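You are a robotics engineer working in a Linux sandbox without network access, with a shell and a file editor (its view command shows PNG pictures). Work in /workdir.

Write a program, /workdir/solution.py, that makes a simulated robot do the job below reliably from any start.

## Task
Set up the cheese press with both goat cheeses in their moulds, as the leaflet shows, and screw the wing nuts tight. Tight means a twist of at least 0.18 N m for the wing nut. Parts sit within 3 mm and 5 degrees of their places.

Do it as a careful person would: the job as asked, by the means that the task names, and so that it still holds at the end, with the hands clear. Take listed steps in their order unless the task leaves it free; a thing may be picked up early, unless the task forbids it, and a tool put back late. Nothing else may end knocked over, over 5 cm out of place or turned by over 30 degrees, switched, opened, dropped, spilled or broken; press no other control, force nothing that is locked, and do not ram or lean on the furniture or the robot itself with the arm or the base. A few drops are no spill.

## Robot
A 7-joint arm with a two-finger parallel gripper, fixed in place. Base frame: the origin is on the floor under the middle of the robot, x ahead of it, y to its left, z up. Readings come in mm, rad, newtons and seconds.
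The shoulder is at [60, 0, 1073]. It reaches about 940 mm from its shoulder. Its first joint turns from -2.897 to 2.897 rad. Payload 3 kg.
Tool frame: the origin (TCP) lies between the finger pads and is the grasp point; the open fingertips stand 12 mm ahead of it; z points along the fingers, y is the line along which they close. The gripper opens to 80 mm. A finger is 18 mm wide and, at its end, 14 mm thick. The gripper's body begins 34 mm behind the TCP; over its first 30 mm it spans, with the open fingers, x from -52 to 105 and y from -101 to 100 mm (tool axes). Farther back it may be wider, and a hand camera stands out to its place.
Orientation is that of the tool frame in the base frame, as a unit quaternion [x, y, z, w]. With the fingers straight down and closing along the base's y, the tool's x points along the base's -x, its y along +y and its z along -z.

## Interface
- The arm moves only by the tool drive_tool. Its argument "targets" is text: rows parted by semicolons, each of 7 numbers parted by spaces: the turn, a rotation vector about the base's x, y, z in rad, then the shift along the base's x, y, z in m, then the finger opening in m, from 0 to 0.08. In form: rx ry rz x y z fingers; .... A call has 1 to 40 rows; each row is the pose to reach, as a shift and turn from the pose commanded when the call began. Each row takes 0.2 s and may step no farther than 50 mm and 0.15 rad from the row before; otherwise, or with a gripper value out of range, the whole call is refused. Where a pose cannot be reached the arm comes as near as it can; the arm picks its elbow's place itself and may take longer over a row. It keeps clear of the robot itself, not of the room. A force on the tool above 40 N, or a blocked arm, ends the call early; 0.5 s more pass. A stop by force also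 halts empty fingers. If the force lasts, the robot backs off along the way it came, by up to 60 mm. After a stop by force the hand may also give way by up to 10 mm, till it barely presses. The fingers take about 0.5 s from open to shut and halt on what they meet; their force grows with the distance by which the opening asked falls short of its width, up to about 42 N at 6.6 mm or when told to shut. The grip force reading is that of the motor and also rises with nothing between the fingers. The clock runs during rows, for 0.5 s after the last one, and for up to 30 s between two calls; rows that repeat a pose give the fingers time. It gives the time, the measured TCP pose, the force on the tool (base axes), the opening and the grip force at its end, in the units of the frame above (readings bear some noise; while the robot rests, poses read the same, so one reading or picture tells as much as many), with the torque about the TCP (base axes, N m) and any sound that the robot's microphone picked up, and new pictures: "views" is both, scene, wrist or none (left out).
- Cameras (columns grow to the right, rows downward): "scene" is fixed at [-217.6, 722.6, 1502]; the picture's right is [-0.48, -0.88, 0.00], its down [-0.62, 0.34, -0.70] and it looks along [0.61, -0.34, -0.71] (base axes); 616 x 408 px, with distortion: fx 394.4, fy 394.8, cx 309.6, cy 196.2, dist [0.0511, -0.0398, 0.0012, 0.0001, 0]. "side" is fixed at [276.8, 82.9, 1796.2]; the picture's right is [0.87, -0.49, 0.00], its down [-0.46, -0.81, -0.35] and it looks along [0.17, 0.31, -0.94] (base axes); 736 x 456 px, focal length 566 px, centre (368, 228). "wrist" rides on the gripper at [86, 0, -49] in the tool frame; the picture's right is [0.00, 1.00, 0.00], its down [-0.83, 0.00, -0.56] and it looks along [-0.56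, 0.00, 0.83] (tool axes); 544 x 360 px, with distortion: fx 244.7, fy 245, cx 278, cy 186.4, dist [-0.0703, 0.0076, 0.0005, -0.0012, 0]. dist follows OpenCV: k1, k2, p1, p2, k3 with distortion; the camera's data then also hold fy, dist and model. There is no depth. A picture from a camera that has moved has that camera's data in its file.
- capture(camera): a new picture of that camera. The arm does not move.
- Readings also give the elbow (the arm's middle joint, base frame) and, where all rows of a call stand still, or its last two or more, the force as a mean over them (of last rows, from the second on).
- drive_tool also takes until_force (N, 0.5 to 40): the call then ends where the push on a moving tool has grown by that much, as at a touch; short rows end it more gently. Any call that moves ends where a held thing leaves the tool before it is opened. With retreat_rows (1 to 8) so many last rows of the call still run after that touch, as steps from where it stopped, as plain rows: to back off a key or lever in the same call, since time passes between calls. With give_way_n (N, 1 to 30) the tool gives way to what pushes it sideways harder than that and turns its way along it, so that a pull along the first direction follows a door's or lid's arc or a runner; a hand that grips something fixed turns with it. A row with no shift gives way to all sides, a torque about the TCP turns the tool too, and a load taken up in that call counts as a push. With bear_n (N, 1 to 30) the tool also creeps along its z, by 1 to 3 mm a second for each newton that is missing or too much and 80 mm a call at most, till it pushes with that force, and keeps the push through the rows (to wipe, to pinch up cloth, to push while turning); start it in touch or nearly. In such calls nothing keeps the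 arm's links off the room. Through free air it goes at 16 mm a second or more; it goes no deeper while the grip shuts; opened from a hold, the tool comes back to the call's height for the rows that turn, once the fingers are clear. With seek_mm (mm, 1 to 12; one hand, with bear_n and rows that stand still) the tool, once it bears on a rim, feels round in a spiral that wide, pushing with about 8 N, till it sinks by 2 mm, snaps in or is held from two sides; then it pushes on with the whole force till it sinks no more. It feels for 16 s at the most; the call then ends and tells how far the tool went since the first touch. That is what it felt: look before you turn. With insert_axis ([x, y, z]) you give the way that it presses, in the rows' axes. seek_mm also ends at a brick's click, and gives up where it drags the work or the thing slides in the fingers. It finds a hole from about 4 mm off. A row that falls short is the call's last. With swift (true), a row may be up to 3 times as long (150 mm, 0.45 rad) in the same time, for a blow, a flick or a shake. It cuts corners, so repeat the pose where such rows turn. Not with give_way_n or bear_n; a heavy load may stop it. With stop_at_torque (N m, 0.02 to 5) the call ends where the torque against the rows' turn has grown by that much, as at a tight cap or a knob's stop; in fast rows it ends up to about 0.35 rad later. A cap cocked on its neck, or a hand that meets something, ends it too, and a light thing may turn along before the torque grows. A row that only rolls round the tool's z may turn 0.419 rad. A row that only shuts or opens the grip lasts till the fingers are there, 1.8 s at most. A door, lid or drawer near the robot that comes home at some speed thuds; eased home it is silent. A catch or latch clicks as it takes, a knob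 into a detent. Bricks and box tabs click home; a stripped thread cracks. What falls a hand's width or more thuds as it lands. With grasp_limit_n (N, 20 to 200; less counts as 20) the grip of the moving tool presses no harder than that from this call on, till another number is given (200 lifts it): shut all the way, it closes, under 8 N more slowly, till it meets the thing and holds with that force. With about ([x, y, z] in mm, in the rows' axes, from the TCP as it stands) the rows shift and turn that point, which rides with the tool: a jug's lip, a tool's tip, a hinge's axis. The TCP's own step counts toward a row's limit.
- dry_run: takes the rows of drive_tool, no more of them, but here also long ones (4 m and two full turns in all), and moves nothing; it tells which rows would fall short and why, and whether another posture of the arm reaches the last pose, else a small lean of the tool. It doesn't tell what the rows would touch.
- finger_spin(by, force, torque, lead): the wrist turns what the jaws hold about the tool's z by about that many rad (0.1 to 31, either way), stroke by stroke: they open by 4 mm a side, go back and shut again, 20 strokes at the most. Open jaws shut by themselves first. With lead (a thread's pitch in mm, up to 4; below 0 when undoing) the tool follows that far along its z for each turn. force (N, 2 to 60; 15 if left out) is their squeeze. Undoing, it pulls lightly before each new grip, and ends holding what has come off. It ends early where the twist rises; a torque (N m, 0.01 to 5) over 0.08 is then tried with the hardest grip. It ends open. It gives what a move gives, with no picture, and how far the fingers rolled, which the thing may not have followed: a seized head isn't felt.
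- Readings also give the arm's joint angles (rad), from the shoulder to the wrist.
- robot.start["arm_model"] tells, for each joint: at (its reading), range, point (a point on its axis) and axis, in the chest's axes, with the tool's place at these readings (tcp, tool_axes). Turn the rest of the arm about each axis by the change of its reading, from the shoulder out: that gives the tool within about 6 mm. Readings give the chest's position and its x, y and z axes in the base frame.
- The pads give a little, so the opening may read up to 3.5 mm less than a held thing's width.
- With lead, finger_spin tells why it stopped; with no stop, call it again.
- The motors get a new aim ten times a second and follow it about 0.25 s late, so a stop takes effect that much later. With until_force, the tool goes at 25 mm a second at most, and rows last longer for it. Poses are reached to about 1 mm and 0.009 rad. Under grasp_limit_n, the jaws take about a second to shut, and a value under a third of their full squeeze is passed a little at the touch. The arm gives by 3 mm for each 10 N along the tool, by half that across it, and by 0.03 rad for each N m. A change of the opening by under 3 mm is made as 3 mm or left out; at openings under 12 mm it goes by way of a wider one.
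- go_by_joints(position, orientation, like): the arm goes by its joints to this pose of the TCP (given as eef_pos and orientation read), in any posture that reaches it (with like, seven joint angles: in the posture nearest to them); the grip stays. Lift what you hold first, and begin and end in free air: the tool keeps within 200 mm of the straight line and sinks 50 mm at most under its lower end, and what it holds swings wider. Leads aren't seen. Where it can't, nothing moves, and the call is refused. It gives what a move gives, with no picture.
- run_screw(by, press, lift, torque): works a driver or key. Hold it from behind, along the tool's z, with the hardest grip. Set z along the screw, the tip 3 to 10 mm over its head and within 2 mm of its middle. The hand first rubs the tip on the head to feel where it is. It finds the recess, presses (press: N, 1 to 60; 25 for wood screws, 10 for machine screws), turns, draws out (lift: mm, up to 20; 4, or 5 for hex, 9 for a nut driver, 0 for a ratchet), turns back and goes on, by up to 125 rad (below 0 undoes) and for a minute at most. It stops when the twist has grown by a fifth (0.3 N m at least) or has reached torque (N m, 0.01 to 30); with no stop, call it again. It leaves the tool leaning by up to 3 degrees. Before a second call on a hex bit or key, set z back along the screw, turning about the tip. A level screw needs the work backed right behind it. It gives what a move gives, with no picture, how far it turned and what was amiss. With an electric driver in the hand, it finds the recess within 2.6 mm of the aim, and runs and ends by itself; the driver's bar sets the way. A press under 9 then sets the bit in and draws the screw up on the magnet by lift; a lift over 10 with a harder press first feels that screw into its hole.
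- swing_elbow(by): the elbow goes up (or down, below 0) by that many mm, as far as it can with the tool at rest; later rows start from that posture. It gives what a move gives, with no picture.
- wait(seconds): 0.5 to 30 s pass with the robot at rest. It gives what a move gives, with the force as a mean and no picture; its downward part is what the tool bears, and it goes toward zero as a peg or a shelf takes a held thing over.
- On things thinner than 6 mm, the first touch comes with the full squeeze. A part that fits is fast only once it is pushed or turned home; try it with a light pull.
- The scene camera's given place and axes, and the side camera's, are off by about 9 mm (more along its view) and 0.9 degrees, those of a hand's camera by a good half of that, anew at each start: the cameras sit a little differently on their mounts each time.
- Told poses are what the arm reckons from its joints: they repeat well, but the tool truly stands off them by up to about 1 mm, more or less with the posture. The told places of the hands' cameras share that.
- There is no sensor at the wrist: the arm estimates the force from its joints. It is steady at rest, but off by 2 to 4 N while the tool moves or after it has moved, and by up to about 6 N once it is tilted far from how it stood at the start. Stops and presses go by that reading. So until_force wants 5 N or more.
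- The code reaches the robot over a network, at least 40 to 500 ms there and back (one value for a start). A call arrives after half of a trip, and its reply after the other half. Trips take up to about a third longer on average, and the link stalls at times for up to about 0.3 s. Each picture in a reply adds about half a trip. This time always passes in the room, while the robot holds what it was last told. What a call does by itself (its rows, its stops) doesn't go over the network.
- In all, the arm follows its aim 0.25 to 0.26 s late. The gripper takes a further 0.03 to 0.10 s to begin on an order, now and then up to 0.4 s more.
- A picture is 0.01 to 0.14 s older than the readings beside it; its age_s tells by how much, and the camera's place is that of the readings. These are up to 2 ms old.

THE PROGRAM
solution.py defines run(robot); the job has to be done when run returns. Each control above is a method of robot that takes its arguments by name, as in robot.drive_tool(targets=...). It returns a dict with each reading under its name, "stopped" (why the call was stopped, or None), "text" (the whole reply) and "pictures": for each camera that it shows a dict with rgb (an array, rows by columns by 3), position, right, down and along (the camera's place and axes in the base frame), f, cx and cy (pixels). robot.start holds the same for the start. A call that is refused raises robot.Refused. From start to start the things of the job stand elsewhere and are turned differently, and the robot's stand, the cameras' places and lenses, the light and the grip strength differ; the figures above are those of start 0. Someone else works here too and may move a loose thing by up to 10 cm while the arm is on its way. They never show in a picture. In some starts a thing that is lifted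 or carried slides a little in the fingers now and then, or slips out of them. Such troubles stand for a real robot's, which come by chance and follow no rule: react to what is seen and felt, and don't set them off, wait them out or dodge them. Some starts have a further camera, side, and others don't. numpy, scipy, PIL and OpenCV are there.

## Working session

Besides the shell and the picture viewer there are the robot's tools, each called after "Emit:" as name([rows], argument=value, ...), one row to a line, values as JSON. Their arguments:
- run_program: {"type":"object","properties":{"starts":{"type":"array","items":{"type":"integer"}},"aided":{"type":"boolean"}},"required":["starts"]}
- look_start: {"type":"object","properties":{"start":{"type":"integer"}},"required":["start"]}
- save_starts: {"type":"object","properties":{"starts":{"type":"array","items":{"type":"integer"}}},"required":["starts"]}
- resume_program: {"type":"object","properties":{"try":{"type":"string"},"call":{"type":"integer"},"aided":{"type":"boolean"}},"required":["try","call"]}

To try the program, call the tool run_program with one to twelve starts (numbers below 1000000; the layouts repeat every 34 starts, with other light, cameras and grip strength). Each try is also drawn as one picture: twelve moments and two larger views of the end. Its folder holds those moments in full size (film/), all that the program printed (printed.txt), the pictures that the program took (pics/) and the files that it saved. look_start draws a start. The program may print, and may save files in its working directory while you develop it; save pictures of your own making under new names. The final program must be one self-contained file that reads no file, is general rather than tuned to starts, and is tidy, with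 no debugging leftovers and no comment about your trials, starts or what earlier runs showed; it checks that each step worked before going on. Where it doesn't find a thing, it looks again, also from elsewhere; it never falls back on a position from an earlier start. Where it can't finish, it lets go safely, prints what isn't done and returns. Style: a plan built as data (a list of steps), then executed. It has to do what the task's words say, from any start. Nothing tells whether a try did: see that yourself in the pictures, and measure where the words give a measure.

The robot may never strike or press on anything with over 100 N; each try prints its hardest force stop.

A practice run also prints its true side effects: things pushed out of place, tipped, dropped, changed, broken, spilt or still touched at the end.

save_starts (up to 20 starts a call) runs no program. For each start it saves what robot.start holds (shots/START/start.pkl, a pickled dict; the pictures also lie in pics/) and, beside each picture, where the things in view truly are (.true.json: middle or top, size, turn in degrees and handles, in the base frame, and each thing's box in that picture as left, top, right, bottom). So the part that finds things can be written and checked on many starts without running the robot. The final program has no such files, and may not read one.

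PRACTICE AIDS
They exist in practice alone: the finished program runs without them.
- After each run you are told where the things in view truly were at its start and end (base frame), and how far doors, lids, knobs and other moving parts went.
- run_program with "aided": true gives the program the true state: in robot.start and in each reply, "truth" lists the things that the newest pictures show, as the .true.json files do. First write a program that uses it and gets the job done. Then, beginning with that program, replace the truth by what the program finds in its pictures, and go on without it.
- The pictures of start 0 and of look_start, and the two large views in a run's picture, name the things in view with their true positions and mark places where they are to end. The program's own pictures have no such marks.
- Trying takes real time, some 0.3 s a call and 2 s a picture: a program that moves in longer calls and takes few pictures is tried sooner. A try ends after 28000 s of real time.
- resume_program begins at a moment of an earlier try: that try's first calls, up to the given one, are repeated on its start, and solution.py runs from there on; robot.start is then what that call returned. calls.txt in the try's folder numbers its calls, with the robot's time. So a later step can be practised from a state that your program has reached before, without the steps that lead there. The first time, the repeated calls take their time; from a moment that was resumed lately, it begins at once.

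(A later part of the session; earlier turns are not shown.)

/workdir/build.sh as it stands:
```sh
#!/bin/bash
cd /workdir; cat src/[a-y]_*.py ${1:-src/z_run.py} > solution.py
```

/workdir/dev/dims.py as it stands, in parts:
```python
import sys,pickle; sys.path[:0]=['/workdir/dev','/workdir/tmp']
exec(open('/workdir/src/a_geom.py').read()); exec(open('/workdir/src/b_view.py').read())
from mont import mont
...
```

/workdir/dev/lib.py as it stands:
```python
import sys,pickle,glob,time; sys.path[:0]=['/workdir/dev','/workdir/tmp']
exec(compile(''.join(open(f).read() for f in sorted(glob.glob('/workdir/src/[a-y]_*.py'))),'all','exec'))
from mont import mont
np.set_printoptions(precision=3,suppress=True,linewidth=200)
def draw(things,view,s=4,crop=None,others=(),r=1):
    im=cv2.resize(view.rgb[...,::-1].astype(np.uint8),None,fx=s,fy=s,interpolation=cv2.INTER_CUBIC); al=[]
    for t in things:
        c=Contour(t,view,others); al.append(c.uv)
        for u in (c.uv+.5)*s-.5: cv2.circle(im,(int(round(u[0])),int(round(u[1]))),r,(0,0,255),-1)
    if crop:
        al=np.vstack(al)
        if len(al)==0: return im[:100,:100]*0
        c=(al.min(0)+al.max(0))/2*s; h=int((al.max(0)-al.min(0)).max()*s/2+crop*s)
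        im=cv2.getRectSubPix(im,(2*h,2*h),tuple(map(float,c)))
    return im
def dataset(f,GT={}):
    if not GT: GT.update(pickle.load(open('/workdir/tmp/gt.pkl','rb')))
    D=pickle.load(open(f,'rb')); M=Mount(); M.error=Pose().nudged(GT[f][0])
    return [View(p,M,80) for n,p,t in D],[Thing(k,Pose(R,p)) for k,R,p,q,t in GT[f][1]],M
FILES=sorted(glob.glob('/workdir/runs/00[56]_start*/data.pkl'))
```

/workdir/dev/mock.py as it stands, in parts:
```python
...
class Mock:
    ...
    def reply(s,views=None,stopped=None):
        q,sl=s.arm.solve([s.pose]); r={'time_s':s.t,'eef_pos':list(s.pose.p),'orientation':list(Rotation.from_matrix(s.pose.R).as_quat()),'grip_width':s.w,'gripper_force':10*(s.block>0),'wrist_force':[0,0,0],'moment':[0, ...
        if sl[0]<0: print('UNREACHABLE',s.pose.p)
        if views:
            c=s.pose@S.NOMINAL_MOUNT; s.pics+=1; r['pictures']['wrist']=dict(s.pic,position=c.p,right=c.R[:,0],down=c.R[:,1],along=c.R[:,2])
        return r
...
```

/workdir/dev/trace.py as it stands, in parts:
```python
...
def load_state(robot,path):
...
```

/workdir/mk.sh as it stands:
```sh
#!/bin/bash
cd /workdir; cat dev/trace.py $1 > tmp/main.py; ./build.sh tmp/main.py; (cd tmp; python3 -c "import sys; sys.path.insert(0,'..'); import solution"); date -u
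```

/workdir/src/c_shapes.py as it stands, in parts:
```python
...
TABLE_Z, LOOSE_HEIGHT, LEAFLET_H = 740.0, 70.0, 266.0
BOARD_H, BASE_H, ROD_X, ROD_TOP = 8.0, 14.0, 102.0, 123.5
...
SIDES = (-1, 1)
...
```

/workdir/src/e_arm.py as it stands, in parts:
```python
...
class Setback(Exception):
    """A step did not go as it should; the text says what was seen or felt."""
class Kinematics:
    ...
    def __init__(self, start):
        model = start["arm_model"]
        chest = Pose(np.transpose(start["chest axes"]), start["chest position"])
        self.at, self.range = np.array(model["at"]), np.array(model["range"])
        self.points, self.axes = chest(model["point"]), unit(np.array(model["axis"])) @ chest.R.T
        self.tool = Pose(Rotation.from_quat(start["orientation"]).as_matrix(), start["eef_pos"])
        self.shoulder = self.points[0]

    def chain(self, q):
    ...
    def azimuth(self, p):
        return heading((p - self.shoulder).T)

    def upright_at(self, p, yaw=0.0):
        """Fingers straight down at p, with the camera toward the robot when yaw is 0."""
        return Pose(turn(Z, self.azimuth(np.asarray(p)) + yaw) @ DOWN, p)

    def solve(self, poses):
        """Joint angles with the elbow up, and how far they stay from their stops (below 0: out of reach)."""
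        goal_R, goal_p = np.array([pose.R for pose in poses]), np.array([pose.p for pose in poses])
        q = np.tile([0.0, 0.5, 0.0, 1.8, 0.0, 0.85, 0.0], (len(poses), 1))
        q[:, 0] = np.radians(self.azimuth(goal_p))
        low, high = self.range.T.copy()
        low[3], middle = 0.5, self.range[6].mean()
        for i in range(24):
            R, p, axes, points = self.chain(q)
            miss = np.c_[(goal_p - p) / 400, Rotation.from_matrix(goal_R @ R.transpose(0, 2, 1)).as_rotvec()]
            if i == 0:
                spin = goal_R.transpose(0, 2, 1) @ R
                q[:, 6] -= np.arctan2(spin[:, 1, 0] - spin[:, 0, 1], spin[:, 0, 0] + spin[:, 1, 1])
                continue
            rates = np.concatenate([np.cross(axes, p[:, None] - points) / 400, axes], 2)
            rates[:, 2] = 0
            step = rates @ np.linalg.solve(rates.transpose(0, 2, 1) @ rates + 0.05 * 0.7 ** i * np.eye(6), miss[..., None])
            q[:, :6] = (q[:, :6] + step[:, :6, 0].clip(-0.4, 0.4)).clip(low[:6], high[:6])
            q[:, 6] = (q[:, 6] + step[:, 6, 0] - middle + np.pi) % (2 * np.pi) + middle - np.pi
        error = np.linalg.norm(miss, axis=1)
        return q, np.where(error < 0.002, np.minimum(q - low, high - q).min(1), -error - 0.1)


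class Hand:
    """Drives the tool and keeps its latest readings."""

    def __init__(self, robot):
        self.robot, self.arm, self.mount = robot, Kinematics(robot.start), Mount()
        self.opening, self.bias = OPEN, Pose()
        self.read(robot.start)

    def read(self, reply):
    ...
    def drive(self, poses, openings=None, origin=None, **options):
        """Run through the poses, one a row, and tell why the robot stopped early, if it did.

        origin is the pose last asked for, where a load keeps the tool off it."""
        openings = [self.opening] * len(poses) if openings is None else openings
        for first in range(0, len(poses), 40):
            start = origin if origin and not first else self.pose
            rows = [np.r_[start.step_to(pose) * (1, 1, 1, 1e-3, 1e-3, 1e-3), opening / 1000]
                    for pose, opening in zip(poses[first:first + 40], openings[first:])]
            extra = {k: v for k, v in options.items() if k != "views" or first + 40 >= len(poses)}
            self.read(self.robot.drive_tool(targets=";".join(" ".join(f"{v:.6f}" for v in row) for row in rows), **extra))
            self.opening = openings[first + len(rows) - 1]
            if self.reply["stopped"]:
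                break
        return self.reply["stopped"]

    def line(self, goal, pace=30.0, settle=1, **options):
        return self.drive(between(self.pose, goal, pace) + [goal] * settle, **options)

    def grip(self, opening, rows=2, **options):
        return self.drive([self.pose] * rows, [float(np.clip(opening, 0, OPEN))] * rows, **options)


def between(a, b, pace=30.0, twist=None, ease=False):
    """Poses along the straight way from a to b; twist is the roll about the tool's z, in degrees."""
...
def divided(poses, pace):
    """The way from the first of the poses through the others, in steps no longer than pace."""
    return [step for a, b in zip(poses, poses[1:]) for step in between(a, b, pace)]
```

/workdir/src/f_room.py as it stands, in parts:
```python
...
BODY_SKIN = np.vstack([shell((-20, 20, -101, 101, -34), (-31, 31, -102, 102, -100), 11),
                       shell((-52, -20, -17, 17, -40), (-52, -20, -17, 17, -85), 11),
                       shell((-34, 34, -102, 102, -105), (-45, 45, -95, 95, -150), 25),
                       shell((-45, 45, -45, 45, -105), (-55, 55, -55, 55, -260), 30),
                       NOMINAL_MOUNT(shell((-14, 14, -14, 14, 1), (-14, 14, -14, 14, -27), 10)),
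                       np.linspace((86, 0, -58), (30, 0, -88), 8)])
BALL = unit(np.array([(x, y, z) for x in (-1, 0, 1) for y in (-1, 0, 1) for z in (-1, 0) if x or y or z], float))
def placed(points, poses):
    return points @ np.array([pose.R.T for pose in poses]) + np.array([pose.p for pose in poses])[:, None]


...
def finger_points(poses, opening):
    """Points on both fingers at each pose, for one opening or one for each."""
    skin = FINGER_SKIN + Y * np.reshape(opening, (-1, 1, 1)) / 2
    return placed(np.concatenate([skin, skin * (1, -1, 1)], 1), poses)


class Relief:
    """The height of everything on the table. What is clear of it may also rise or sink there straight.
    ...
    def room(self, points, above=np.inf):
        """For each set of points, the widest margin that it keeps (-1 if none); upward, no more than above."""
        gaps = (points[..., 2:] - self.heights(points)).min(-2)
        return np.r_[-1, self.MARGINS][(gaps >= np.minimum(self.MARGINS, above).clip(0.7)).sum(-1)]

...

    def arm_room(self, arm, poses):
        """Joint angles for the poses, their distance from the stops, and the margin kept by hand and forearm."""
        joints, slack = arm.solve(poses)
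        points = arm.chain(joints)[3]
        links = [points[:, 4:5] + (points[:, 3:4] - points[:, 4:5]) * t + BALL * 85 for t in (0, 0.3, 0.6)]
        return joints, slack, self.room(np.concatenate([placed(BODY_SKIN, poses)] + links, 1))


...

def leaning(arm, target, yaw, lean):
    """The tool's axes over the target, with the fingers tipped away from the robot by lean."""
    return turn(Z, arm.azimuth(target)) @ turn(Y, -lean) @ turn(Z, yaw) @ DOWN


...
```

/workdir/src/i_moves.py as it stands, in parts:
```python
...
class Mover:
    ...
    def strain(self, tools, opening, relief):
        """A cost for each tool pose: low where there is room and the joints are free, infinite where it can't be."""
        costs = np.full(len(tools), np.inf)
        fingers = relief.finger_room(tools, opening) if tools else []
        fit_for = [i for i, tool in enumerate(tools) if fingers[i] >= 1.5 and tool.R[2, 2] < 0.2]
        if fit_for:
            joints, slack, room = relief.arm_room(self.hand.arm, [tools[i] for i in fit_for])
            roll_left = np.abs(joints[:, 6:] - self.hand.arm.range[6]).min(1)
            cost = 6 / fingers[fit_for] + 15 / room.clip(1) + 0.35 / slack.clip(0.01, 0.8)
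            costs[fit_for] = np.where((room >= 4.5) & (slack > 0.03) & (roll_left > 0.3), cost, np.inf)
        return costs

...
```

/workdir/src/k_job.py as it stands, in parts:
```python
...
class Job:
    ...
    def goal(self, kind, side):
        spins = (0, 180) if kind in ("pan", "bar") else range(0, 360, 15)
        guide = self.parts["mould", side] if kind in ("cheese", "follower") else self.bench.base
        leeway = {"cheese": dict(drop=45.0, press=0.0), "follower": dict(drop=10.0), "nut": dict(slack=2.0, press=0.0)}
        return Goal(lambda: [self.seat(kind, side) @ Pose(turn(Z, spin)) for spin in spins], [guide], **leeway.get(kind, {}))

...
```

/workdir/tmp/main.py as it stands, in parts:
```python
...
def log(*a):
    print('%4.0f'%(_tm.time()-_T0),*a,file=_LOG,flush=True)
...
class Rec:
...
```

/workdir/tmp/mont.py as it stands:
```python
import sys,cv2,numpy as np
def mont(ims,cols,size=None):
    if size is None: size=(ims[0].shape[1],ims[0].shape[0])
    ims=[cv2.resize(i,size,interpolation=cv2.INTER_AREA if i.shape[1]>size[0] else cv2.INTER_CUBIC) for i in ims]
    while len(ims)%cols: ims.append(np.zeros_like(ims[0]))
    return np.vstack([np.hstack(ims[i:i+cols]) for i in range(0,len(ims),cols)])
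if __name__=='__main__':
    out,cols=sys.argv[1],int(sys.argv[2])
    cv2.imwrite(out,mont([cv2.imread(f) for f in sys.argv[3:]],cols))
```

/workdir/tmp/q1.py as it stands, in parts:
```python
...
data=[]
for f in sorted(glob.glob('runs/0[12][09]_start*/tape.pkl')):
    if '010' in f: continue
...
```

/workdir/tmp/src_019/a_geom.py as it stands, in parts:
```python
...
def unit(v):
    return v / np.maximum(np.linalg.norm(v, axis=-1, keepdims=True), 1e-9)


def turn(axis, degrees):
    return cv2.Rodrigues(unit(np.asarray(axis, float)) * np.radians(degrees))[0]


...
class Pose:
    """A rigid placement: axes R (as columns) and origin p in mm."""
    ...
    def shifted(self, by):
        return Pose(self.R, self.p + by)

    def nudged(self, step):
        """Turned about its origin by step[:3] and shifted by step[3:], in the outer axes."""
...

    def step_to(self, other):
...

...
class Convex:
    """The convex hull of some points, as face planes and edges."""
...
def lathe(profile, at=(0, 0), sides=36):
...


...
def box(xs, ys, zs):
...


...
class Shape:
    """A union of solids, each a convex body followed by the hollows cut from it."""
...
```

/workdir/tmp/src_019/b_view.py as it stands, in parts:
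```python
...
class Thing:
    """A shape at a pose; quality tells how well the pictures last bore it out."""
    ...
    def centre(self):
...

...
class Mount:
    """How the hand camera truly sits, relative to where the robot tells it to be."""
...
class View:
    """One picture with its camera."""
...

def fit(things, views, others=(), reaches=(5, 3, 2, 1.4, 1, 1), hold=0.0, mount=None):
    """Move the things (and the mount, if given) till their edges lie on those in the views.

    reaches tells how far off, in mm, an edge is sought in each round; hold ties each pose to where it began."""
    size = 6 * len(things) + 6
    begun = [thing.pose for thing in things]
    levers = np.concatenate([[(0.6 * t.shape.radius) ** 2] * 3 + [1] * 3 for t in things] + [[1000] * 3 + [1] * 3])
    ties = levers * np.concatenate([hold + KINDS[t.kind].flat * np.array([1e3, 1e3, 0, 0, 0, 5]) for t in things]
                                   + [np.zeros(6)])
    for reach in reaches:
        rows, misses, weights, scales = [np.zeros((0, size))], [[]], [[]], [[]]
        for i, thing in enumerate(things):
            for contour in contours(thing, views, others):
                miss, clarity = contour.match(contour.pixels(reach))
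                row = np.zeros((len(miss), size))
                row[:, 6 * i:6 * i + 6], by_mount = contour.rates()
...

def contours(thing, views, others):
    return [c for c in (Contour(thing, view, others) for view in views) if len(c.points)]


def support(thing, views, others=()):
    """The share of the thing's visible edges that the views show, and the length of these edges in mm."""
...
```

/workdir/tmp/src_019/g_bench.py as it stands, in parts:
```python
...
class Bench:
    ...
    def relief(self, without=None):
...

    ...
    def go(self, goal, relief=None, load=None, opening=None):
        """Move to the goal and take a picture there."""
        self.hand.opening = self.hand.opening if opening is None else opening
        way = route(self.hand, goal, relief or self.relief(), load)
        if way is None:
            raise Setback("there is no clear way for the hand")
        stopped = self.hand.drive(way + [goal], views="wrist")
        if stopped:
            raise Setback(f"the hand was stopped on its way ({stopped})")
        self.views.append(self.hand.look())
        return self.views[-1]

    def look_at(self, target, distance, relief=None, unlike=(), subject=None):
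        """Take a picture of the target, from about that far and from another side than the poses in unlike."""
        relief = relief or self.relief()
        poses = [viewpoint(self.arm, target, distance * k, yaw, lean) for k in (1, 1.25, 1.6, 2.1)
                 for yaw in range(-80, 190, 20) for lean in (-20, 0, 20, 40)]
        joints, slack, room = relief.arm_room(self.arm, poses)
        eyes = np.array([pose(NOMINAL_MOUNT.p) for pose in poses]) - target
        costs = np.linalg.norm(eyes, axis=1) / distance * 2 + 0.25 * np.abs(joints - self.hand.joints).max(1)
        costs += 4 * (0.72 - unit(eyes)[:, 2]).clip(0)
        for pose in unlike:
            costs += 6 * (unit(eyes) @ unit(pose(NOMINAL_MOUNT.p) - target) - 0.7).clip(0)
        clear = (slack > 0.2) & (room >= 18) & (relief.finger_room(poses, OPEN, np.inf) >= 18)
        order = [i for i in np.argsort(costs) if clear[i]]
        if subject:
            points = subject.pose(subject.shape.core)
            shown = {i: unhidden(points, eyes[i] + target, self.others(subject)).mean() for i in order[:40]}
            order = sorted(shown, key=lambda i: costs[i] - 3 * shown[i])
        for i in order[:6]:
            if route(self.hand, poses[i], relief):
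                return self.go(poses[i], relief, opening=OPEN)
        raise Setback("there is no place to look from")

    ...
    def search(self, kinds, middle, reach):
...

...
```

```bash
cd /workdir && python3 - <<'E'
import re
p='src/e_arm.py'; s=open(p).read()
old=s[s.index("    def solve(self, poses):"):s.index("class Hand:")]
new='''    def toward(self, q, goal_R, goal_p, free, damping):
        """How far the tool is off the goals, and the least change of the free joints that brings it nearer."""
        R, p, axes, points = self.chain(q)
        miss = np.c_[(goal_p - p) / 400, Rotation.from_matrix(goal_R @ R.transpose(0, 2, 1)).as_rotvec()]
        rates = np.concatenate([np.cross(axes, p[:, None] - points) / 400, axes], 2) * np.reshape(free, (-1, 1))
        step = rates @ np.linalg.solve(rates.transpose(0, 2, 1) @ rates + damping * np.eye(6), miss[..., None])
        return np.linalg.norm(miss, axis=1), step[..., 0]

    def slack(self, q):
        return np.minimum(q - self.low, self.high - q).min(-1)

    def solve(self, poses):
        """Joint angles with the elbow up, and how far they stay from their stops (below 0: out of reach)."""
        goal_R, goal_p = np.array([pose.R for pose in poses]), np.array([pose.p for pose in poses])
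        q = np.tile([0.0, 0.5, 0.0, 1.8, 0.0, 0.85, 0.0], (len(poses), 1))
        q[:, 0] = np.radians(self.azimuth(goal_p))
        spin, middle = goal_R.transpose(0, 2, 1) @ self.chain(q)[0], (self.low[6] + self.high[6]) / 2
        q[:, 6] -= np.arctan2(spin[:, 1, 0] - spin[:, 0, 1], spin[:, 0, 0] + spin[:, 1, 1])
        for i in range(1, 24):
            error, step = self.toward(q, goal_R, goal_p, np.arange(7) != 2, 0.05 * 0.7 ** i)
            q[:, :6] = (q + step.clip(-0.4, 0.4)).clip(self.low, self.high)[:, :6]
            q[:, 6] = (q[:, 6] + step[:, 6] - middle + np.pi) % (2 * np.pi) + middle - np.pi
        return q, np.where(error < 0.002, self.slack(q), -error - 0.1)

    def follow(self, joints, poses):
        """The joint angles that the arm goes through along the poses, or None if it meets a stop or has to jump."""
        track, least = [joints[None]], min(self.slack(joints) - 0.01, 0.02)
        for pose in poses:
            q = track[-1]
            for _ in range(2):
                error, step = self.toward(q, pose.R, pose.p, 1, 1e-4)
                q = q + step
            if error[0] > 0.02 or self.slack(q[0]) < least or np.abs(q - track[-1]).max() > 0.6:
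                return None
            track.append(q)
        return np.vstack(track[1:])


'''
s=s.replace(old,new)
s=s.replace('''        self.at, self.range = np.array(model["at"]), np.array(model["range"])
''','''        self.at, (self.low, self.high) = np.array(model["at"]), np.transpose(model["range"]).astype(float)
        self.low[3] = 0.5   # short of a stretched elbow
''')
s=s.replace('''            if self.reply["stopped"]:
                break
        return self.reply["stopped"]
''','''            if self.reply["stopped"]:
                return self.reply["stopped"]
            if np.linalg.norm(self.pose.step_to(poses[first + len(rows) - 1]) * (80, 80, 80, 1, 1, 1)) > 9:
                return "it fell short"
        return None
''')
s=s.replace('''    def grip(self, opening, rows=2, **options):''','''    def raise_elbow(self):
        """The elbow wanders sideways as the tool moves about, while all poses are planned with it up."""
        if min(abs(self.joints[1:3])) > 0.25:
            self.read(self.robot.swing_elbow(by=200))

    def grip(self, opening, rows=2, **options):''')
open(p,'w').write(s)

p='src/f_room.py'; s=open(p).read()
old=s[s.index("    def arm_room(self, arm, poses):"):s.index("def leaning(")]
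new='''    def arm_room(self, arm, poses, joints):
        """The margin that the hand's body and the forearm keep at each pose."""
        points = arm.chain(joints)[3]
        links = [points[:, 4:5] + (points[:, 3:4] - points[:, 4:5]) * t + BALL * 85 for t in (0, 0.3, 0.6)]
        return self.room(np.concatenate([placed(BODY_SKIN, poses)] + links, 1))

    def postures(self, arm, poses):
        """Joint angles for the poses, their distance from the stops, and the margin that the arm keeps."""
        joints, slack = arm.solve(poses)
        return joints, slack, self.arm_room(arm, poses, joints)


def route(hand, goal, relief, load=None, pace=38.0):
    """Poses that take the tool up, across and down to the goal, clear of everything; load: points it carries.

    Where it has to, the way across bows sideways, or the tool banks to keep the wrist from going straight."""
    here, arm = hand.pose, hand.arm
    change = np.degrees(arm.solve([goal])[0][0] - hand.joints)
    twist = change[6] - change[0] - change[2]
    inward = unit((arm.shoulder - (here.p + goal.p) / 2) * (1, 1, 0))
    lowest = max(here.p[2], goal.p[2])
    far = np.linalg.norm((goal.p - here.p)[:2]) > 100
    detours = [(0, 0, 0), (80, 0, 0), (160, 0, 0), (-100, 0, 0), (0, 0.6, 0), (0, -0.6, 0), (0, 0, 170), (0, 0, -170)]
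    ways = product((0, 15, 30, 50, 75, 100, 130, 170, 230, 300), detours)
    for rise, (bow, bank, roll) in sorted(ways, key=lambda way: way[0] + np.abs(way[1]) @ (0.5, 80, 0.2)):
        top, over = (pose.shifted(Z * (lowest + rise - pose.p[2])) for pose in (here, goal))
        across = between(top, over, pace, twist + roll, ease=True)
        swell = np.sin(np.linspace(0, np.pi, len(across) + 1)[1:])
        across = divided([top] + [pose.nudged(np.r_[inward * bank, inward * bow] * s) for pose, s in zip(across, swell)], 48)
        fine = divided([top] + across, 13)
        points = finger_points(fine, hand.opening)
        if load is not None:
            points = np.concatenate([points, placed(load, fine)], 1)
        if relief.room(points).min() < 12 or (far and points[..., 2].min() < relief.table_z + LOOSE_HEIGHT):
            continue
        up, down = (between(a, b, pace, ease=True) if abs(a.p[2] - b.p[2]) > 1 else [] for a, b in ((here, top), (over, goal)))
        joints = arm.follow(hand.joints, up + fine + down)
        if joints is not None and relief.arm_room(arm, fine, joints[len(up):][:len(fine)]).min() >= 12:
            return up + across + down
    return None


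'''
s=s.replace(old,new)
open(p,'w').write(s)
for p in ('src/g_bench.py','src/i_moves.py'):
    s=open(p).read()
    s=s.replace('relief.arm_room(self.arm, poses)','relief.postures(self.arm, poses)').replace('relief.arm_room(self.hand.arm, [','relief.postures(self.hand.arm, [')
    s=s.replace("roll_left = np.abs(joints[:, 6:] - self.hand.arm.range[6]).min(1)","roll_left = np.minimum(joints - self.hand.arm.low, self.hand.arm.high - joints)[:, 6]")
    s=s.replace("cost = 6 / fingers[fit_for] + 15 / room.clip(1) + 0.35 / slack.clip(0.01, 0.8)","cost = 6 / fingers[fit_for] + 15 / room.clip(1) + 0.35 / slack.clip(0.01, 0.8) + (joints[:, 4] / 1.8) ** 6")
    s=s.replace('''            raise Setback(f"the hand was stopped on its way ({stopped})")
''','''            raise Setback(f"the hand was stopped on its way ({stopped})")
        self.hand.raise_elbow()
''')
    open(p,'w').write(s)
E
grep -n "arm_room\|\.range" src/*.py dev/mock.py dev/trace.py
cat > dev/exp9.py <<'E'
def run(robot):
    rec,job,S=load_state(robot,'/workdir/runs/020_start9/state_%s.pkl'%CALL); hand=job.hand
    print(np.round(hand.joints,2), hand.reply['elbow'])
    t=_tm.time(); r=rec.swing_elbow(by=200); print(r['text'][:600], r['time_s']-robot.start['time_s'])
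    print(np.round(r['joint angles'],2), np.round(hand.arm.solve([hand.pose])[0],2))
    try:
        r=rec.swing_elbow(by=200); print(r['text'][:200], r['time_s']-robot.start['time_s'],np.round(r['joint angles'],2))
    except robot.Refused as e: print('refused',e)
    r=robot.dry_run(targets='0 0 0 0.3 0 0 0.05; 0 0 0 0.9 0 0 0.05'); print({k:v for k,v in r.items()})
E
ls runs/020_start9/state_*; grep -B1 STEP runs/020_start9/log.txt | grep -v '^--' | cut -c1-100 | head -20;  awk '/^ *[0-9]+ #/{l=$0} /STEP/{match(l,/q3 [-0-9.]*/); print $NF, substr(l,RSTART,RLENGTH)}' runs/020_start9/log.txt
```

```text
src/f_room.py:90:    def arm_room(self, arm, poses, joints):
src/f_room.py:99:        return joints, slack, self.arm_room(arm, poses, joints)
src/f_room.py:127:        if joints is not None and relief.arm_room(arm, fine, joints[len(up):][:len(fine)]).min() >= 12:
runs/020_start9/state_106.pkl
runs/020_start9/state_11.pkl
runs/020_start9/state_134.pkl
runs/020_start9/state_170.pkl
runs/020_start9/state_183.pkl
runs/020_start9/state_22.pkl
runs/020_start9/state_226.pkl
runs/020_start9/state_263.pkl
runs/020_start9/state_284.pkl
runs/020_start9/state_299.pkl
runs/020_start9/state_302.pkl
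runs/020_start9/state_304.pkl
runs/020_start9/state_307.pkl
runs/020_start9/state_309.pkl
runs/020_start9/state_312.pkl
runs/020_start9/state_314.pkl
runs/020_start9/state_317.pkl
runs/020_start9/state_33.pkl
runs/020_start9/state_44.pkl
runs/020_start9/state_47.pkl
runs/020_start9/state_49.pkl
runs/020_start9/state_62.pkl
runs/020_start9/state_68.pkl
runs/020_start9/state_70.pkl
runs/020_start9/state_84.pkl
runs/020_start9/state_95.pkl
   0 STEP find the press and its parts call 0
 128 SURVEY mount d[2.5 0.2 -7.1] r[-0.3 -0.1 0.1] base [594.4 -93.8 741.6] base:0.65 leaf:0.84 moul
 128 STEP set the pan on the base call 11
 192 SEATED pan 0 True q0.68 [0.3 0.9 -1.1] tilt 1.0
 192 STEP stand the left mould in the pan call 22
 238 SEATED mould -1 True q0.71 [-0.6 -0.1 0.9] tilt 1.0
 238 STEP stand the right mould in the pan call 33
 282 SEATED mould 1 True q0.79 [-0.1 0.5 0.1] tilt 0.5
 282 STEP put a cheese into the left mould call 44
 296 SETBACK the cheese is not where it was
 296 STEP free the hand call 47
 299 #49 drive 6  t183 [556.7 -289.8 871.1] F[-0.4 -0.4 0.4] M-0.07 w69.0 g0.0 q3 -0.35 q7 0.67 
 299 STEP put a cheese into the left mould call 49
 350 SEATED cheese -1 True q0.88 [-1.5 0.9 -0.4] tilt 3.5
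 350 STEP put a cheese into the right mould call 62
 380 SETBACK the cheese is not where it was
 380 STEP free the hand call 68
 384 #70 drive 6  t252 [580.4 -333.7 870.0] F[-0.8 0.3 -1.0] M-0.15 w68.6 g0.0 q3 -0.83 q7 0.68 
 384 STEP put a cheese into the right mould call 70
 444 SEATED cheese 1 True q0.95 [1.7 -1.8 -1.0] tilt 4.8
0 
11 q3 -0.21
22 q3 -0.01
33 q3 -0.05
44 q3 0.17
47 q3 -0.29
49 q3 -0.35
62 q3 -0.24
68 q3 -0.75
70 q3 -0.83
84 q3 -0.63
95 q3 -1.08
106 q3 -0.62
134 q3 -0.63
170 q3 -1.29
183 q3 -0.91
226 q3 -0.73
263 q3 -0.73
284 q3 -0.95
299 q3 -1.12
302 q3 -0.55
304 q3 -0.55
307 q3 -0.56
309 q3 -0.56
312 q3 -0.28
314 q3 -0.28
317 q3 -0.39
```

```bash
cd /workdir && cat > dev/exp9.py <<'E'
def run(robot):
    rec=Rec(robot); hand=Hand(rec); arm=hand.arm
    for p,yaw in (((600,-100,950),-90),((450,-200,950),170),((450,0,950),-80)):
        goal=arm.upright_at(np.array(p,float),yaw)
        way=route(hand,goal,Relief([],740.)); q=arm.follow(hand.joints,divided([hand.pose]+way,13))[-1]
        hand.drive(way+[goal]); print('pred',q.round(2),'real',hand.joints.round(2))
    t=hand.reply['time_s']; r=rec.swing_elbow(by=200); print(r['text'][:200], r['time_s']-t)
    print(np.round(r['joint angles'],2), np.round(hand.arm.solve([hand.pose])[0],2),r['elbow'],hand.reply['elbow'],r['eef_pos'])
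    try:
        r=rec.swing_elbow(by=200); print(r['text'][:200], r['time_s']-t,np.round(r['joint angles'],2))
    except robot.Refused as e: print('refused',e)
    r=robot.dry_run(targets='0 0 0 0.3 0 0 0.05; 0 0 0 0.9 0 0 0.05'); print({k:v for k,v in r.items()})
E
./mk.sh dev/exp9.py
```

```text
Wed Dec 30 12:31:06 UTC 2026
```

Emit:
run_program(starts=[0], aided=true)

```text
start 0: the program ran to its end; ended at 24 s after 6 calls; force stops 0; side effects: none; picture: runs/021_start0/film.png
truly, at the start (base frame, mm): cheese press base middle [511.0, 395.0, 802.0], turned -42.0 degrees; whey pan middle [197.0, 634.0, 757.0], turned -74.0 degrees; cheese mould middle [337.0, 665.0, 775.0], turned -127.0 degrees; fresh goat cheese middle [634.0, 223.0, 765.0], turned -45.0 degrees; wooden follower middle [827.0, 294.0, 768.0], turned 76.0 degrees; cheese mould middle [412.0, 576.0, 775.0], turned -87.0 degrees; fresh goat cheese middle [697.0, 160.0, 765.0], turned -45.0 degrees; wooden follower middle [745.0, 351.0, 768.0], turned 27.0 degrees; pressure bar middle [411.0, 701.0, 763.0], turned -45.0 degrees; wing nut middle [692.0, 285.0, 757.0], turned 172.0 degrees; wing nut middle [742.0, 114.0, 749.0], turned 64.0 degrees
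truly, at the end (base frame, mm): cheese press base middle [511.0, 395.0, 802.0], turned -42.0 degrees; whey pan middle [197.0, 634.0, 757.0], turned -74.0 degrees; cheese mould middle [337.0, 665.0, 775.0], turned -127.0 degrees; fresh goat cheese middle [634.0, 223.0, 765.0], turned -45.0 degrees; wooden follower middle [827.0, 294.0, 768.0], turned 76.0 degrees; cheese mould middle [412.0, 576.0, 775.0], turned -87.0 degrees; fresh goat cheese middle [697.0, 160.0, 765.0], turned -45.0 degrees; wooden follower middle [745.0, 351.0, 768.0], turned 27.0 degrees; pressure bar middle [411.0, 701.0, 763.0], turned -45.0 degrees; wing nut middle [692.0, 285.0, 757.0], turned 172.0 degrees; wing nut middle [742.0, 114.0, 749.0], turned 64.0 degrees; curd board middle [718.0, 245.0, 744.0], turned -45.0 degrees
les: [-0.648,  1.3000000000000007
[-0.65 -0.35  0.69  2.72  0.33  0.73  1.15] [[ 0.   -0.28  0.    2.72 -0.    0.69  1.4 ]] [54.2, 70.0, 1391.9] [54.1, 89.9, 1387.1] [449.8, -0.5, 949.5]
time_s: 23.2
eef_pos: [450.0, -0.6, 950.0]
orientation: [0.641, 0.767, -0.001, 0.0]
wrist_force: [1.7, -1.1, -0.7]
moment: [0.04, 0.34, 0.02]
grip_width: 80.1
gripper_force: 0.1
joint angles: [-0.367, 2.8000000000000007 [-0.37 -0.3   0.39  2.72  0.17  0.7   1.27]
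{'stopped': None, 'text': 'would fall short: row 2 (row 2: the arm is stretched; short by 488.0 mm and 0.0 rad; no clear posture reaches the last pose from here)', 'would fall short': 'row 2 (row 2: the arm is stretched; short by 488.0 mm and 0.0 rad; no clear posture reaches the last pose from here)', 'truth': [{'name': 'cheese press base', 'centre': [511.0, 395.0, 802.0], 'size': [240.0, 110.0, 124.0], 'yaw': -42.0, 'tilt': 0, 'foot_top_z': [740.0, 863.0]}, {'name': 'whey pan', 'centre': [197.0, 634.0, 757.0], 'size': [166.0, 78.0, 18.0], 'yaw': -74.0, 'tilt': 0, 'foot_top_z': [748.0, 766.0]}, {'name': 'cheese mould', 'centre': [337.0, 665.0, 775.0], 'size': [56.0, 56.0, 55.0], 'yaw': -127.0, 'tilt': 0, 'foot_top_z': [748.0, 803.0]}, {'name': 'fresh goat cheese', 'centre': [634.0, 223.0, 765.0], 'size': [46.0, 46.0, 34.0], 'yaw': -45.0, 'tilt': 0, 'foot_top_z': [748.0, 782.0]}, {'name': 'wooden follower', 'centre': [827.0, 294.0, 768.0], 'size': [48.0, 48.0, 40.0], 'yaw': 76.0, 'tilt': 0, 'foot_top_z': [748.0, 788.0]}, {'name': 'cheese mould', 'centre': [412.0, 576.0, 775.0], 'size': [56.0, 56.0, 55.0], 'yaw': -87.0, 'tilt': 0, 'foot_top_z': [748.0, 803.0]}, {'name': 'fresh goat cheese', 'centre': [697.0, 160.0, 765.0], 'size': [46.0, 46.0, 34.0], 'yaw': -45.0, 'tilt': 0, 'foot_top_z': [748.0, 782.0]}, {'name': 'wooden follower', 'centre': [745.0, 351.0, 768.0], 'size': [48.0, 48.0, 40.0], 'yaw': 27.0, 'tilt': 0, 'foot_top_z': [748.0, 788.0]}, {'name': 'pressure bar', 'centre': [411.0, 701.0, 763.0], 'size': [236.0, 30.0, 14.0], 'yaw': -45.0, 'tilt': 0, 'foot_top_z': [756.0, 770.0]}, {'name': 'wing nut', 'centre': [692.0, 285.0, 757.0], 'size': [46.0, 19.0, 24.0], 'yaw': 172.0, 'tilt': 90, 'foot_top_z': [748.0, 767.0]}, {'name': 'wing nut', 'centre': [742.0, 114.0, 749.0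], 'size': [46.0, 19.0, 24.0], 'yaw': 64.0, 'tilt': 126, 'foot_top_z': [734.0, 764.0]}, {'name': 'curd board', 'centre': [718.0, 245.0, 744.0], 'size': [190.0, 230.0, 8.0], 'yaw': -45.0, 'tilt': 0, 'foot_top_z': [740.0, 748.0]}], 'pictures': {}}
```

```bash
cd /workdir && head -c 1500 runs/021_start0/printed.txt
```

```text
pred [-0.37  0.16  0.19  2.2  -0.04  0.78  1.6 ] real [-0.34  0.17  0.16  2.19 -0.04  0.79  1.6 ]
pred [-0.52 -0.13  0.04  2.57  0.01  0.7  -2.97] real [-0.45 -0.13 -0.03  2.57 -0.01  0.7  -2.96]
pred [-0.69 -0.36  0.74  2.71  0.36  0.73  1.13] real [-0.78 -0.39  0.82  2.71  0.42  0.75  1.09]
time_s: 21.7
eef_pos: [449.8, -0.5, 949.5]
orientation: [0.641, 0.768, -0.001, 0.0]
wrist_force: [1.2, -1.4, -0.4]
moment: [0.16, 0.3, 0.02]
grip_width: 80.1
gripper_force: 0.1
joint angles: [-0.648,  1.3000000000000007
[-0.65 -0.35  0.69  2.72  0.33  0.73  1.15] [[ 0.   -0.28  0.    2.72 -0.    0.69  1.4 ]] [54.2, 70.0, 1391.9] [54.1, 89.9, 1387.1] [449.8, -0.5, 949.5]
time_s: 23.2
eef_pos: [450.0, -0.6, 950.0]
orientation: [0.641, 0.767, -0.001, 0.0]
wrist_force: [1.7, -1.1, -0.7]
moment: [0.04, 0.34, 0.02]
grip_width: 80.1
gripper_force: 0.1
joint angles: [-0.367, 2.8000000000000007 [-0.37 -0.3   0.39  2.72  0.17  0.7   1.27]
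{'stopped': None, 'text': 'would fall short: row 2 (row 2: the arm is stretched; short by 488.0 mm and 0.0 rad; no clear posture reaches the last pose from here)', 'would fall short': 'row 2 (row 2: the arm is stretched; short by 488.0 mm and 0.0 rad; no clear posture reaches the last pose from here)', 'truth': [{'name': 'cheese press base', 'centre': [511.0, 395.0, 802.0], 'size': [240.0, 110.0, 124.0], 'yaw': -42.0, 'tilt': 0, 'foot_top_z': [740.0, 863.0]}, {'name': 'whey pan', 'centre': [197.0, 634.0, 757.0], 'size': [166.0, 78.0, 18.0], 'yaw': -74.0, 'tilt': 
```

```bash
cd /workdir && python3 - <<'E'
import glob,re,numpy as np
for f in sorted(glob.glob('runs/0[12][90]_start*/log.txt')):
    s=open(f).read(); b=re.search(r'SURVEY mount (d\[.*?\]).*base \[(.*?)\]',s)
    if not b: continue
    E={}
    for m in re.finditer(r'INSPECT (\w+) True.*err\[(.*?)\]',s): E.setdefault(m.group(1),[]).append(list(map(float,m.group(2).split())))
    A=np.array(sum(E.values(),[]))
    print(f[5:17],b.group(1),'base z %.1f'%(float(b.group(2).split()[2])-740),'median err',np.median(A,0).round(1),{k:round(np.median(np.array(v)[:,2]),1) for k,v in E.items()})
E
```

```text
019_start1/l d[-4.4 4.9 -2.0] base z 1.5 median err [-0.2 -0.9  0.4] {'pan': np.float64(-0.6), 'mould': np.float64(1.2), 'cheese': np.float64(0.4), 'follower': np.float64(1.5), 'bar': np.float64(0.4), 'nut': np.float64(0.4)}
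019_start2/l d[-4.2 0.3 -2.2] base z 0.6 median err [ 0.1  0.2 -0.5] {'pan': np.float64(-1.8), 'mould': np.float64(0.1), 'cheese': np.float64(-0.6), 'follower': np.float64(0.2), 'bar': np.float64(-1.2), 'nut': np.float64(-0.8)}
019_start3/l d[0.0 2.2 0.4] base z -0.2 median err [-0.1  0.1 -1.6] {'pan': np.float64(-1.8), 'mould': np.float64(-0.6), 'cheese': np.float64(-1.4), 'follower': np.float64(-0.8), 'bar': np.float64(-1.6), 'nut': np.float64(-1.6)}
019_start5/l d[-0.9 -0.9 -1.3] base z 0.7 median err [-0.3  0.3 -0.3] {'pan': np.float64(-1.2), 'mould': np.float64(0.1), 'cheese': np.float64(-0.7), 'follower': np.float64(0.3), 'bar': np.float64(-0.8), 'nut': np.float64(-0.3)}
020_start11/ d[-2.6 3.1 5.6] base z -1.3 median err [ 0.  -1.  -1.8] {'pan': np.float64(-2.2), 'mould': np.float64(-1.4), 'cheese': np.float64(-1.8), 'follower': np.float64(-0.8), 'bar': np.float64(-1.9), 'nut': np.float64(-2.2)}
020_start19/ d[4.8 -5.3 -1.5] base z 1.4 median err [ 0.3 -1.   0.6] {'pan': np.float64(-0.6), 'mould': np.float64(1.2), 'cheese': np.float64(0.4), 'follower': np.float64(1.2), 'bar': np.float64(0.3), 'nut': np.float64(0.6)}
020_start20/ d[3.2 0.2 8.3] base z 1.2 median err [-0.2  0.1  0.4] {'pan': np.float64(-1.1), 'mould': np.float64(1.2), 'cheese': np.float64(0.0), 'follower': np.float64(1.4), 'bar': np.float64(0.7), 'nut': np.float64(0.4)}
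020_start29/ d[-1.8 -1.3 -0.5] base z 0.9 median err [ 0.8  0.4 -0.2] {'pan': np.float64(-0.5), 'mould': np.float64(0.8), 'cheese': np.float64(0.1), 'follower': np.float64(0.6), 'bar': np.float64(-0.4), 'nut': np.float64(-0.5)}
020_start33/ d[-4.1 1.0 -7.3] base z 2.4 median err [ 0.5 -0.2  1.5] {'pan': np.float64(1.0), 'mould': np.float64(1.8), 'cheese': np.float64(1.2), 'follower': np.float64(1.8), 'bar': np.float64(1.1)}
020_start6/l d[1.4 7.9 3.2] base z 1.6 median err [0.6 0.7 0.8] {'pan': np.float64(0.0), 'mould': np.float64(1.4), 'cheese': np.float64(0.6), 'follower': np.float64(1.4), 'bar': np.float64(0.6), 'nut': np.float64(0.8)}
020_start8/l d[-0.2 3.0 -6.0] base z 0.9 median err [-0.6  0.4 -0.2] {'pan': np.float64(-1.1), 'mould': np.float64(0.4), 'cheese': np.float64(-0.2), 'follower': np.float64(0.4), 'bar': np.float64(0.0), 'nut': np.float64(-0.2)}
020_start9/l d[2.5 0.2 -7.1] base z 1.6 median err [0.6 0.4 1.5] {'pan': np.float64(-0.7), 'mould': np.float64(2.2), 'cheese': np.float64(1.5), 'follower': np.float64(3.2), 'bar': np.float64(2.0), 'nut': np.float64(1.3)}
```

```bash
cd /workdir && cat > tmp/z1.py <<'E'
import sys; sys.path.insert(0,'/workdir/dev')
import lib
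from lib import *
import re
def mkbase(h,top,foot=0):
    plate = Convex(np.vstack([box((-120, 120), (-55, 55), (foot+2, h - 2)).corners, box((-118, 118), (-53, 53), (foot, h)).corners]))
    rods = [lathe([(3.9, h), (3.9, top - 2), (2.6, top - 0.5)], (s * ROD_X, 0), 12) for s in SIDES]
    pegs = [lathe([(4, h), (4, h + 3.5), (1, h + 7.5)], (a * x, b * y), 8) for a in SIDES for b in SIDES for x, y in ((88, 22), (55, 44))]
    return Shape([[p] for p in [plate]+rods+pegs],4)
src=open('src/b_view.py').read(); f=src[src.index('def fit('):src.index('def contours(')]
exec(f.replace('[1e3, 1e3, 0, 0, 0, 5]','[1e3, 1e3, 0, 0, 0, PIN]'),lib.__dict__)
R=[]
for d in sorted(glob.glob('runs/0[12][90]_start*')):
    try: L=open(d+'/log.txt').read(); n=int(re.search(r'STEP set the pan on the base call (\d+)',L).group(1))
    except Exception: continue
    T=pickle.load(open(d+'/tape.pkl','rb')); S=pickle.load(open(f'{d}/state_{n}.pkl','rb'))
    pics=[(r['pictures']['wrist'],r['grip_width']) for a,k,r in T[1:n+1] if 'wrist' in (r.get('pictures') or {})]
    later=[]
    for m in re.finditer(r'#(\d+) .*\n.*#(\d+) .*\n.*INSPECT (cheese|follower|mould|bar) True.*tilt [0-9.]+/0',L):
        rs=[T[int(m.group(i))][2] for i in (1,2)]
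        c=np.array(re.search(r'q[0-9.]+ \[(.*?)\]',m.group(0).split('INSPECT')[1]).group(1).split(),float)
        tr=min(rs[1]['truth'],key=lambda x:np.linalg.norm(x['centre']-c))
        later.append((m.group(3),tr,[(r['pictures']['wrist'],r['grip_width']) for r in rs]))
    R.append((d,pics,S,later)); del T
for PIN,h,top,foot in ((5,14,123.5,0),(2000,14,123.5,0),(2000,14.5,124,0.5),(2000,15,124,1),(2000,15,123.5,0),(2000,14.5,123.5,0)):
    lib.PIN=PIN; shape=mkbase(h,top,foot); Q=[];E=[]
    for d,pics,S,later in R:
        M=Mount(); M.error=Pose(*S['mount']); V=[View(p,M,w) for p,w in pics]; b=[t for t in S['things'] if t[0]=='base'][0]
        base=Thing('base',Pose(b[1],(*b[2][:2],740))); base.shape=shape
        lib.fit([base],V,reaches=(6,4,3,2,2,1.5,1,1),mount=M); Q.append(support(base,V[-3:])[0]); e=[]
        for k,tr,ps in later:
            t=Thing(k,Pose(turn(Z,tr['yaw']))); t.pose.p=np.array(tr['centre'])-t.pose.R@t.shape.centre
            lib.fit([t],[View(p,M,w) for p,w in ps]); e.append(t.centre()-tr['centre'])
        E.append(np.median(e,0))
    print(PIN,h,top,foot,'support %.3f'%np.mean(Q),'mean',np.mean(E,0).round(2),'std',np.std(E,0).round(2),flush=True)
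E
OMP_NUM_THREADS=1 python3 tmp/z1.py
```

```text
5 14 123.5 0 support 0.757 mean [ 0.12 -0.08  0.48] std [0.44 0.6  1.01]
2000 14 123.5 0 support 0.740 mean [ 0.17 -0.02 -0.43] std [0.49 0.53 0.39]
2000 14.5 124 0.5 support 0.746 mean [ 0.18 -0.04 -0.03] std [0.47 0.55 0.4 ]
2000 15 124 1 support 0.748 mean [ 0.18 -0.06  0.36] std [0.47 0.56 0.42]
2000 15 123.5 0 support 0.733 mean [ 0.18 -0.05  0.38] std [0.47 0.56 0.42]
2000 14.5 123.5 0 support 0.737 mean [ 0.17 -0.03 -0.04] std [0.48 0.55 0.41]
```

```bash
cd /workdir && for r in 020_start9 020_start8 020_start20 019_start2 019_start1; do echo == $r; awk '/STEP set a wing nut on the left/,/STEP run the left/' runs/$r/log.txt | grep -A14 'REFIT base' | grep -v 'REFIT base\|^--\|STEP\|CHOOSE' | sed 's/stopped in row/S/; s/: the force on the tool changed.*/ force/; s/q3.*q7 [-0-9.]*//; s/ t[0-9]* / /' | grep "until_force\|EXAM\|LETGO\|SEATED\|SETB" | cut -c5-130; done
```

```text
== 020_start9
 #157 drive 5 {'until_force': 8} [593.6 10.8 883.1] F[2.3 -1.7 0.7] M-0.29 w42.9 g36.9  S 5 force
 EXAM q0.84 d[0.0 -0.1 -0.7] r[-0.3 -2.6 0.6]
 #160 drive 5 {'until_force': 8} [595.1 11.1 884.0] F[1.8 -2.0 0.6] M-0.11 w42.9 g36.9  S 4 force
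 EXAM q0.86 d[0.2 0.0 -0.2] r[-0.2 -0.5 -0.3]
 #163 drive 5 {'until_force': 8} [596.0 11.0 884.1] F[0.3 -2.5 0.6] M-0.03 w42.9 g36.2  S 5 force
 EXAM q0.88 d[0.1 0.0 0.0] r[-0.2 0.2 -0.2]
 #166 drive 5 {'until_force': 8} [592.4 12.2 880.7] F[1.8 0.1 3.2] M-0.17 w42.2 g33.6  
 LETGO gap 1.2 lean 92
 SEATED nut -1 True q0.72 [-0.7 0.7 0.2] tilt 0.7
 #179 drive 5 {'until_force': 8} [596.2 -199.2 876.0] F[-1.6 0.4 -2.4] M-0.55 w17.5 g37.2  S 5: the held thing left the tool; 
 LETGO gap 0.4 lean 93
 SEATED nut 1 True q0.79 [-0.4 0.5 -0.5] tilt 0.4
== 020_start8
 #132 drive 5 {'until_force': 8} [456.0 438.3 875.9] F[0.1 0.1 3.8] M0.25 w44.4 g40.6  S 5 force
 EXAM q0.90 d[0.2 -0.1 -0.6] r[-0.4 -2.3 0.1]
 #135 drive 5 {'until_force': 8} [455.8 437.9 873.8] F[0.1 -0.8 5.8] M0.27 w44.4 g41.3  
 LETGO gap 1.4 lean 99
 SEATED nut -1 True q0.90 [-0.6 -0.4 -0.5] tilt 0.7
 #164 drive 5 {'until_force': 8} [610.7 287.8 878.8] F[0.4 -1.0 -0.3] M-0.02 w42.9 g40.1  
 LETGO gap 0.0 lean 89
 SEATED nut 1 True q0.81 [0.3 0.2 -1.6] tilt 0.5
== 020_start20
 #132 drive 5 {'until_force': 8} [600.7 79.8 878.0] F[-0.6 0.7 -3.3] M0.08 w42.6 g38.6  S 5 force
 LETGO gap -0.8 lean 90
 SEATED nut -1 True q0.89 [-1.2 -0.0 -0.6] tilt 2.1
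 #148 drive 5 {'until_force': 8} [600.1 -130.5 882.3] F[-1.5 1.0 6.6] M0.42 w42.8 g39.1  
 LETGO gap 1.7 lean 90
 SEATED nut 1 True q0.75 [1.2 -0.7 -2.4] tilt 0.7
== 019_start2
 #116 drive 5 {'until_force': 8} [495.1 400.1 887.7] F[-1.3 0.8 3.5] M0.00 w43.3 g37.0  
 LETGO gap 0.9 lean 88
 SEATED nut -1 True q0.83 [-0.6 0.6 0.4] tilt 0.6
 #140 drive 5 {'until_force': 8} [645.5 243.1 882.0] F[-0.9 0.1 2.5] M-0.07 w42.9 g36.2  S 5 force
 EXAM q0.83 d[0.4 0.0 -0.2] r[0.4 0.1 0.1]
 #143 drive 5 {'until_force': 8} [644.6 243.4 877.4] F[-0.8 0.5 0.6] M-0.09 w42.9 g36.0  
 LETGO gap 0.2 lean 89
 SEATED nut 1 True q0.83 [-0.2 -0.6 -0.5] tilt 0.3
== 019_start1
 #113 drive 5 {'until_force': 8} [562.0 -84.3 867.1] F[1.9 -1.7 3.6] M-0.25 w17.1 g38.8  S 5: the held thing left the tool; th
 LETGO gap -0.2 lean 89
 SEATED nut -1 True q0.79 [0.3 -0.3 -0.3] tilt 0.7
 #139 drive 5 {'until_force': 8} [544.7 -293.4 879.8] F[1.2 2.1 -1.4] M0.08 w42.9 g38.0  
 LETGO gap -0.0 lean 91
 SEATED nut 1 True q0.86 [1.9 -0.2 -0.7] tilt 2.3
```

```bash
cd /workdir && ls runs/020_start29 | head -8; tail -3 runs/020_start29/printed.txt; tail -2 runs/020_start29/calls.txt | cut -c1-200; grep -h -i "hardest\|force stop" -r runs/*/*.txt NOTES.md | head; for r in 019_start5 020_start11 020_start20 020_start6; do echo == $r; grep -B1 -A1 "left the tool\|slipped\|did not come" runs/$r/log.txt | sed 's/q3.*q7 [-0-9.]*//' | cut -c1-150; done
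```

```text
calls.txt
film
film.png
log.txt
pics
printed.txt
solution.py
state_109.pkl
The nut took a twist of 0.42 N m.
The nut took a twist of 0.47 N m.
The press is set up and both nuts are tight.
289 899.5 s drive_tool
290 901.7 s drive_tool
== 019_start5
 363 #78 drive 5  t246 [649.1 -240.9 805.4] F[0.1 -0.5 0.3] M0.07 w20.8 g24.2  
 368 #79 drive 36 {'views': 'wrist'} t249 [636.4 -198.2 873.3] F[-1.2 -2.5 0.7] M0.02 w0.0 g16.1  stopped in row 9: the held thing left the tool; the 
 368 SETBACK the hand was stopped on its way (stopped in row 9: the held thing left the tool; the commanded pose is now the measured one)
 368 STEP free the hand call 79
--
 520 #125 drive 5  t374 [674.7 -361.5 779.9] F[1.7 -0.1 -1.0] M0.01 w43.5 g24.0  
 527 #126 drive 29 {'views': 'wrist'} t378 [627.9 -145.1 921.7] F[-1.5 -2.0 0.2] M-0.05 w0.0 g18.5  stopped in row 18: the held thing left the tool; t
 527 SETBACK the hand was stopped on its way (stopped in row 18: the held thing left the tool; the commanded pose is now the measured one)
 527 STEP free the hand call 126
--
 714 #177 drive 1  t518 [586.3 -179.8 891.1] F[2.3 1.2 0.0] M0.37 w43.5 g23.9  
 717 #178 drive 5 {'until_force': 8} t520 [586.7 -180.7 879.2] F[7.5 -0.8 -0.5] M-0.26 w9.1 g24.2  stopped in row 5: the held thing left the tool; the
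 717 LETGO gap 1.0 lean 91
== 020_start11
 281 #48 drive 5 {'until_force': 8} t176 [555.4 -141.0 778.1] F[2.6 -0.3 3.1] M0.10 w60.2 g0.1  
 284 #49 drive 4  t178 [555.4 -140.9 778.2] F[2.6 -0.4 3.0] M0.10 w44.4 g33.5  stopped in row 4: the held thing left the tool; the commanded pose is n
 287 #50 drive 5  t180 [555.3 -140.6 798.3] F[0.5 -1.0 -1.4] M0.14 w44.4 g33.0  
--
 379 #74 drive 5  t246 [639.2 -140.1 802.7] F[0.4 -2.6 -2.6] M-0.16 w20.9 g36.3  
 382 #75 drive 18 {'views': 'wrist'} t248 [637.9 -140.4 930.0] F[2.0 -1.6 -3.2] M0.08 w0.0 g27.9  stopped in row 6: the held thing left the tool; the 
 382 SETBACK the hand was stopped on its way (stopped in row 6: the held thing left the tool; the commanded pose is now the measured one)
 382 STEP free the hand call 75
--
 554 #121 drive 5  t382 [570.1 404.9 780.4] F[0.3 -3.4 -2.2] M0.12 w29.6 g36.0  
 559 #122 drive 27 {'views': 'wrist'} t385 [573.0 318.1 910.2] F[1.7 -0.5 -0.2] M0.13 w0.0 g28.0  stopped in row 11: the held thing left the tool; the
 560 SETBACK the hand was stopped on its way (stopped in row 11: the held thing left the tool; the commanded pose is now the measured one)
 560 STEP free the hand call 122
--
 817 #185 drive 5  t573 [688.4 -153.8 781.1] F[3.7 -0.3 -2.4] M-0.12 w43.0 g35.8  
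 823 #186 drive 40 {'views': 'wrist'} t576 [671.6 -105.8 939.6] F[4.0 -0.9 -2.0] M-0.25 w0.0 g26.9  stopped in row 12: the held thing left the tool; t
 823 SETBACK the hand was stopped on its way (stopped in row 12: the held thing left the tool; the commanded pose is now the measured one)
 823 STEP free the hand call 186
== 020_start20
 293 #49 drive 4  t183 [556.4 -239.9 780.3] F[-0.7 -0.6 1.1] M0.10 w45.3 g0.6  
 295 #50 drive 4  t185 [556.4 -239.9 780.3] F[-0.9 -0.6 1.1] M0.09 w43.7 g36.4  stopped in row 4: the held thing left the tool; the commanded pose is 
 298 #51 drive 5  t186 [556.8 -240.1 799.6] F[-0.8 -1.3 -1.2] M-0.12 w43.7 g36.0  
--
 349 #63 drive 4  t229 [625.1 -368.0 780.3] F[-0.5 -0.9 -0.1] M0.16 w45.3 g2.4  
 352 #64 drive 4  t231 [625.0 -368.0 780.3] F[-0.5 -0.8 0.0] M0.15 w43.7 g36.6  stopped in row 4: the held thing left the tool; the commanded pose is 
 354 #65 drive 5  t233 [625.5 -368.3 800.3] F[-1.2 -0.5 -1.1] M-0.23 w43.7 g36.7  
--
 568 STEP free the hand call 118
 575 #119 drive 13 {'views': 'wrist'} t394 [597.8 -290.6 791.0] F[-1.4 0.0 0.4] M-0.03 w0.0 g31.1  stopped in row 10: the held thing left the tool; th
 575 SETBACK the hand was stopped on its way (stopped in row 10: the held thing left the tool; the commanded pose is now the measured one)
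 576 #120 drive 2  t395 [597.9 -290.8 791.0] F[-0.5 -0.5 -0.6] M-0.06 w29.9 g0.1  
== 020_start6
```

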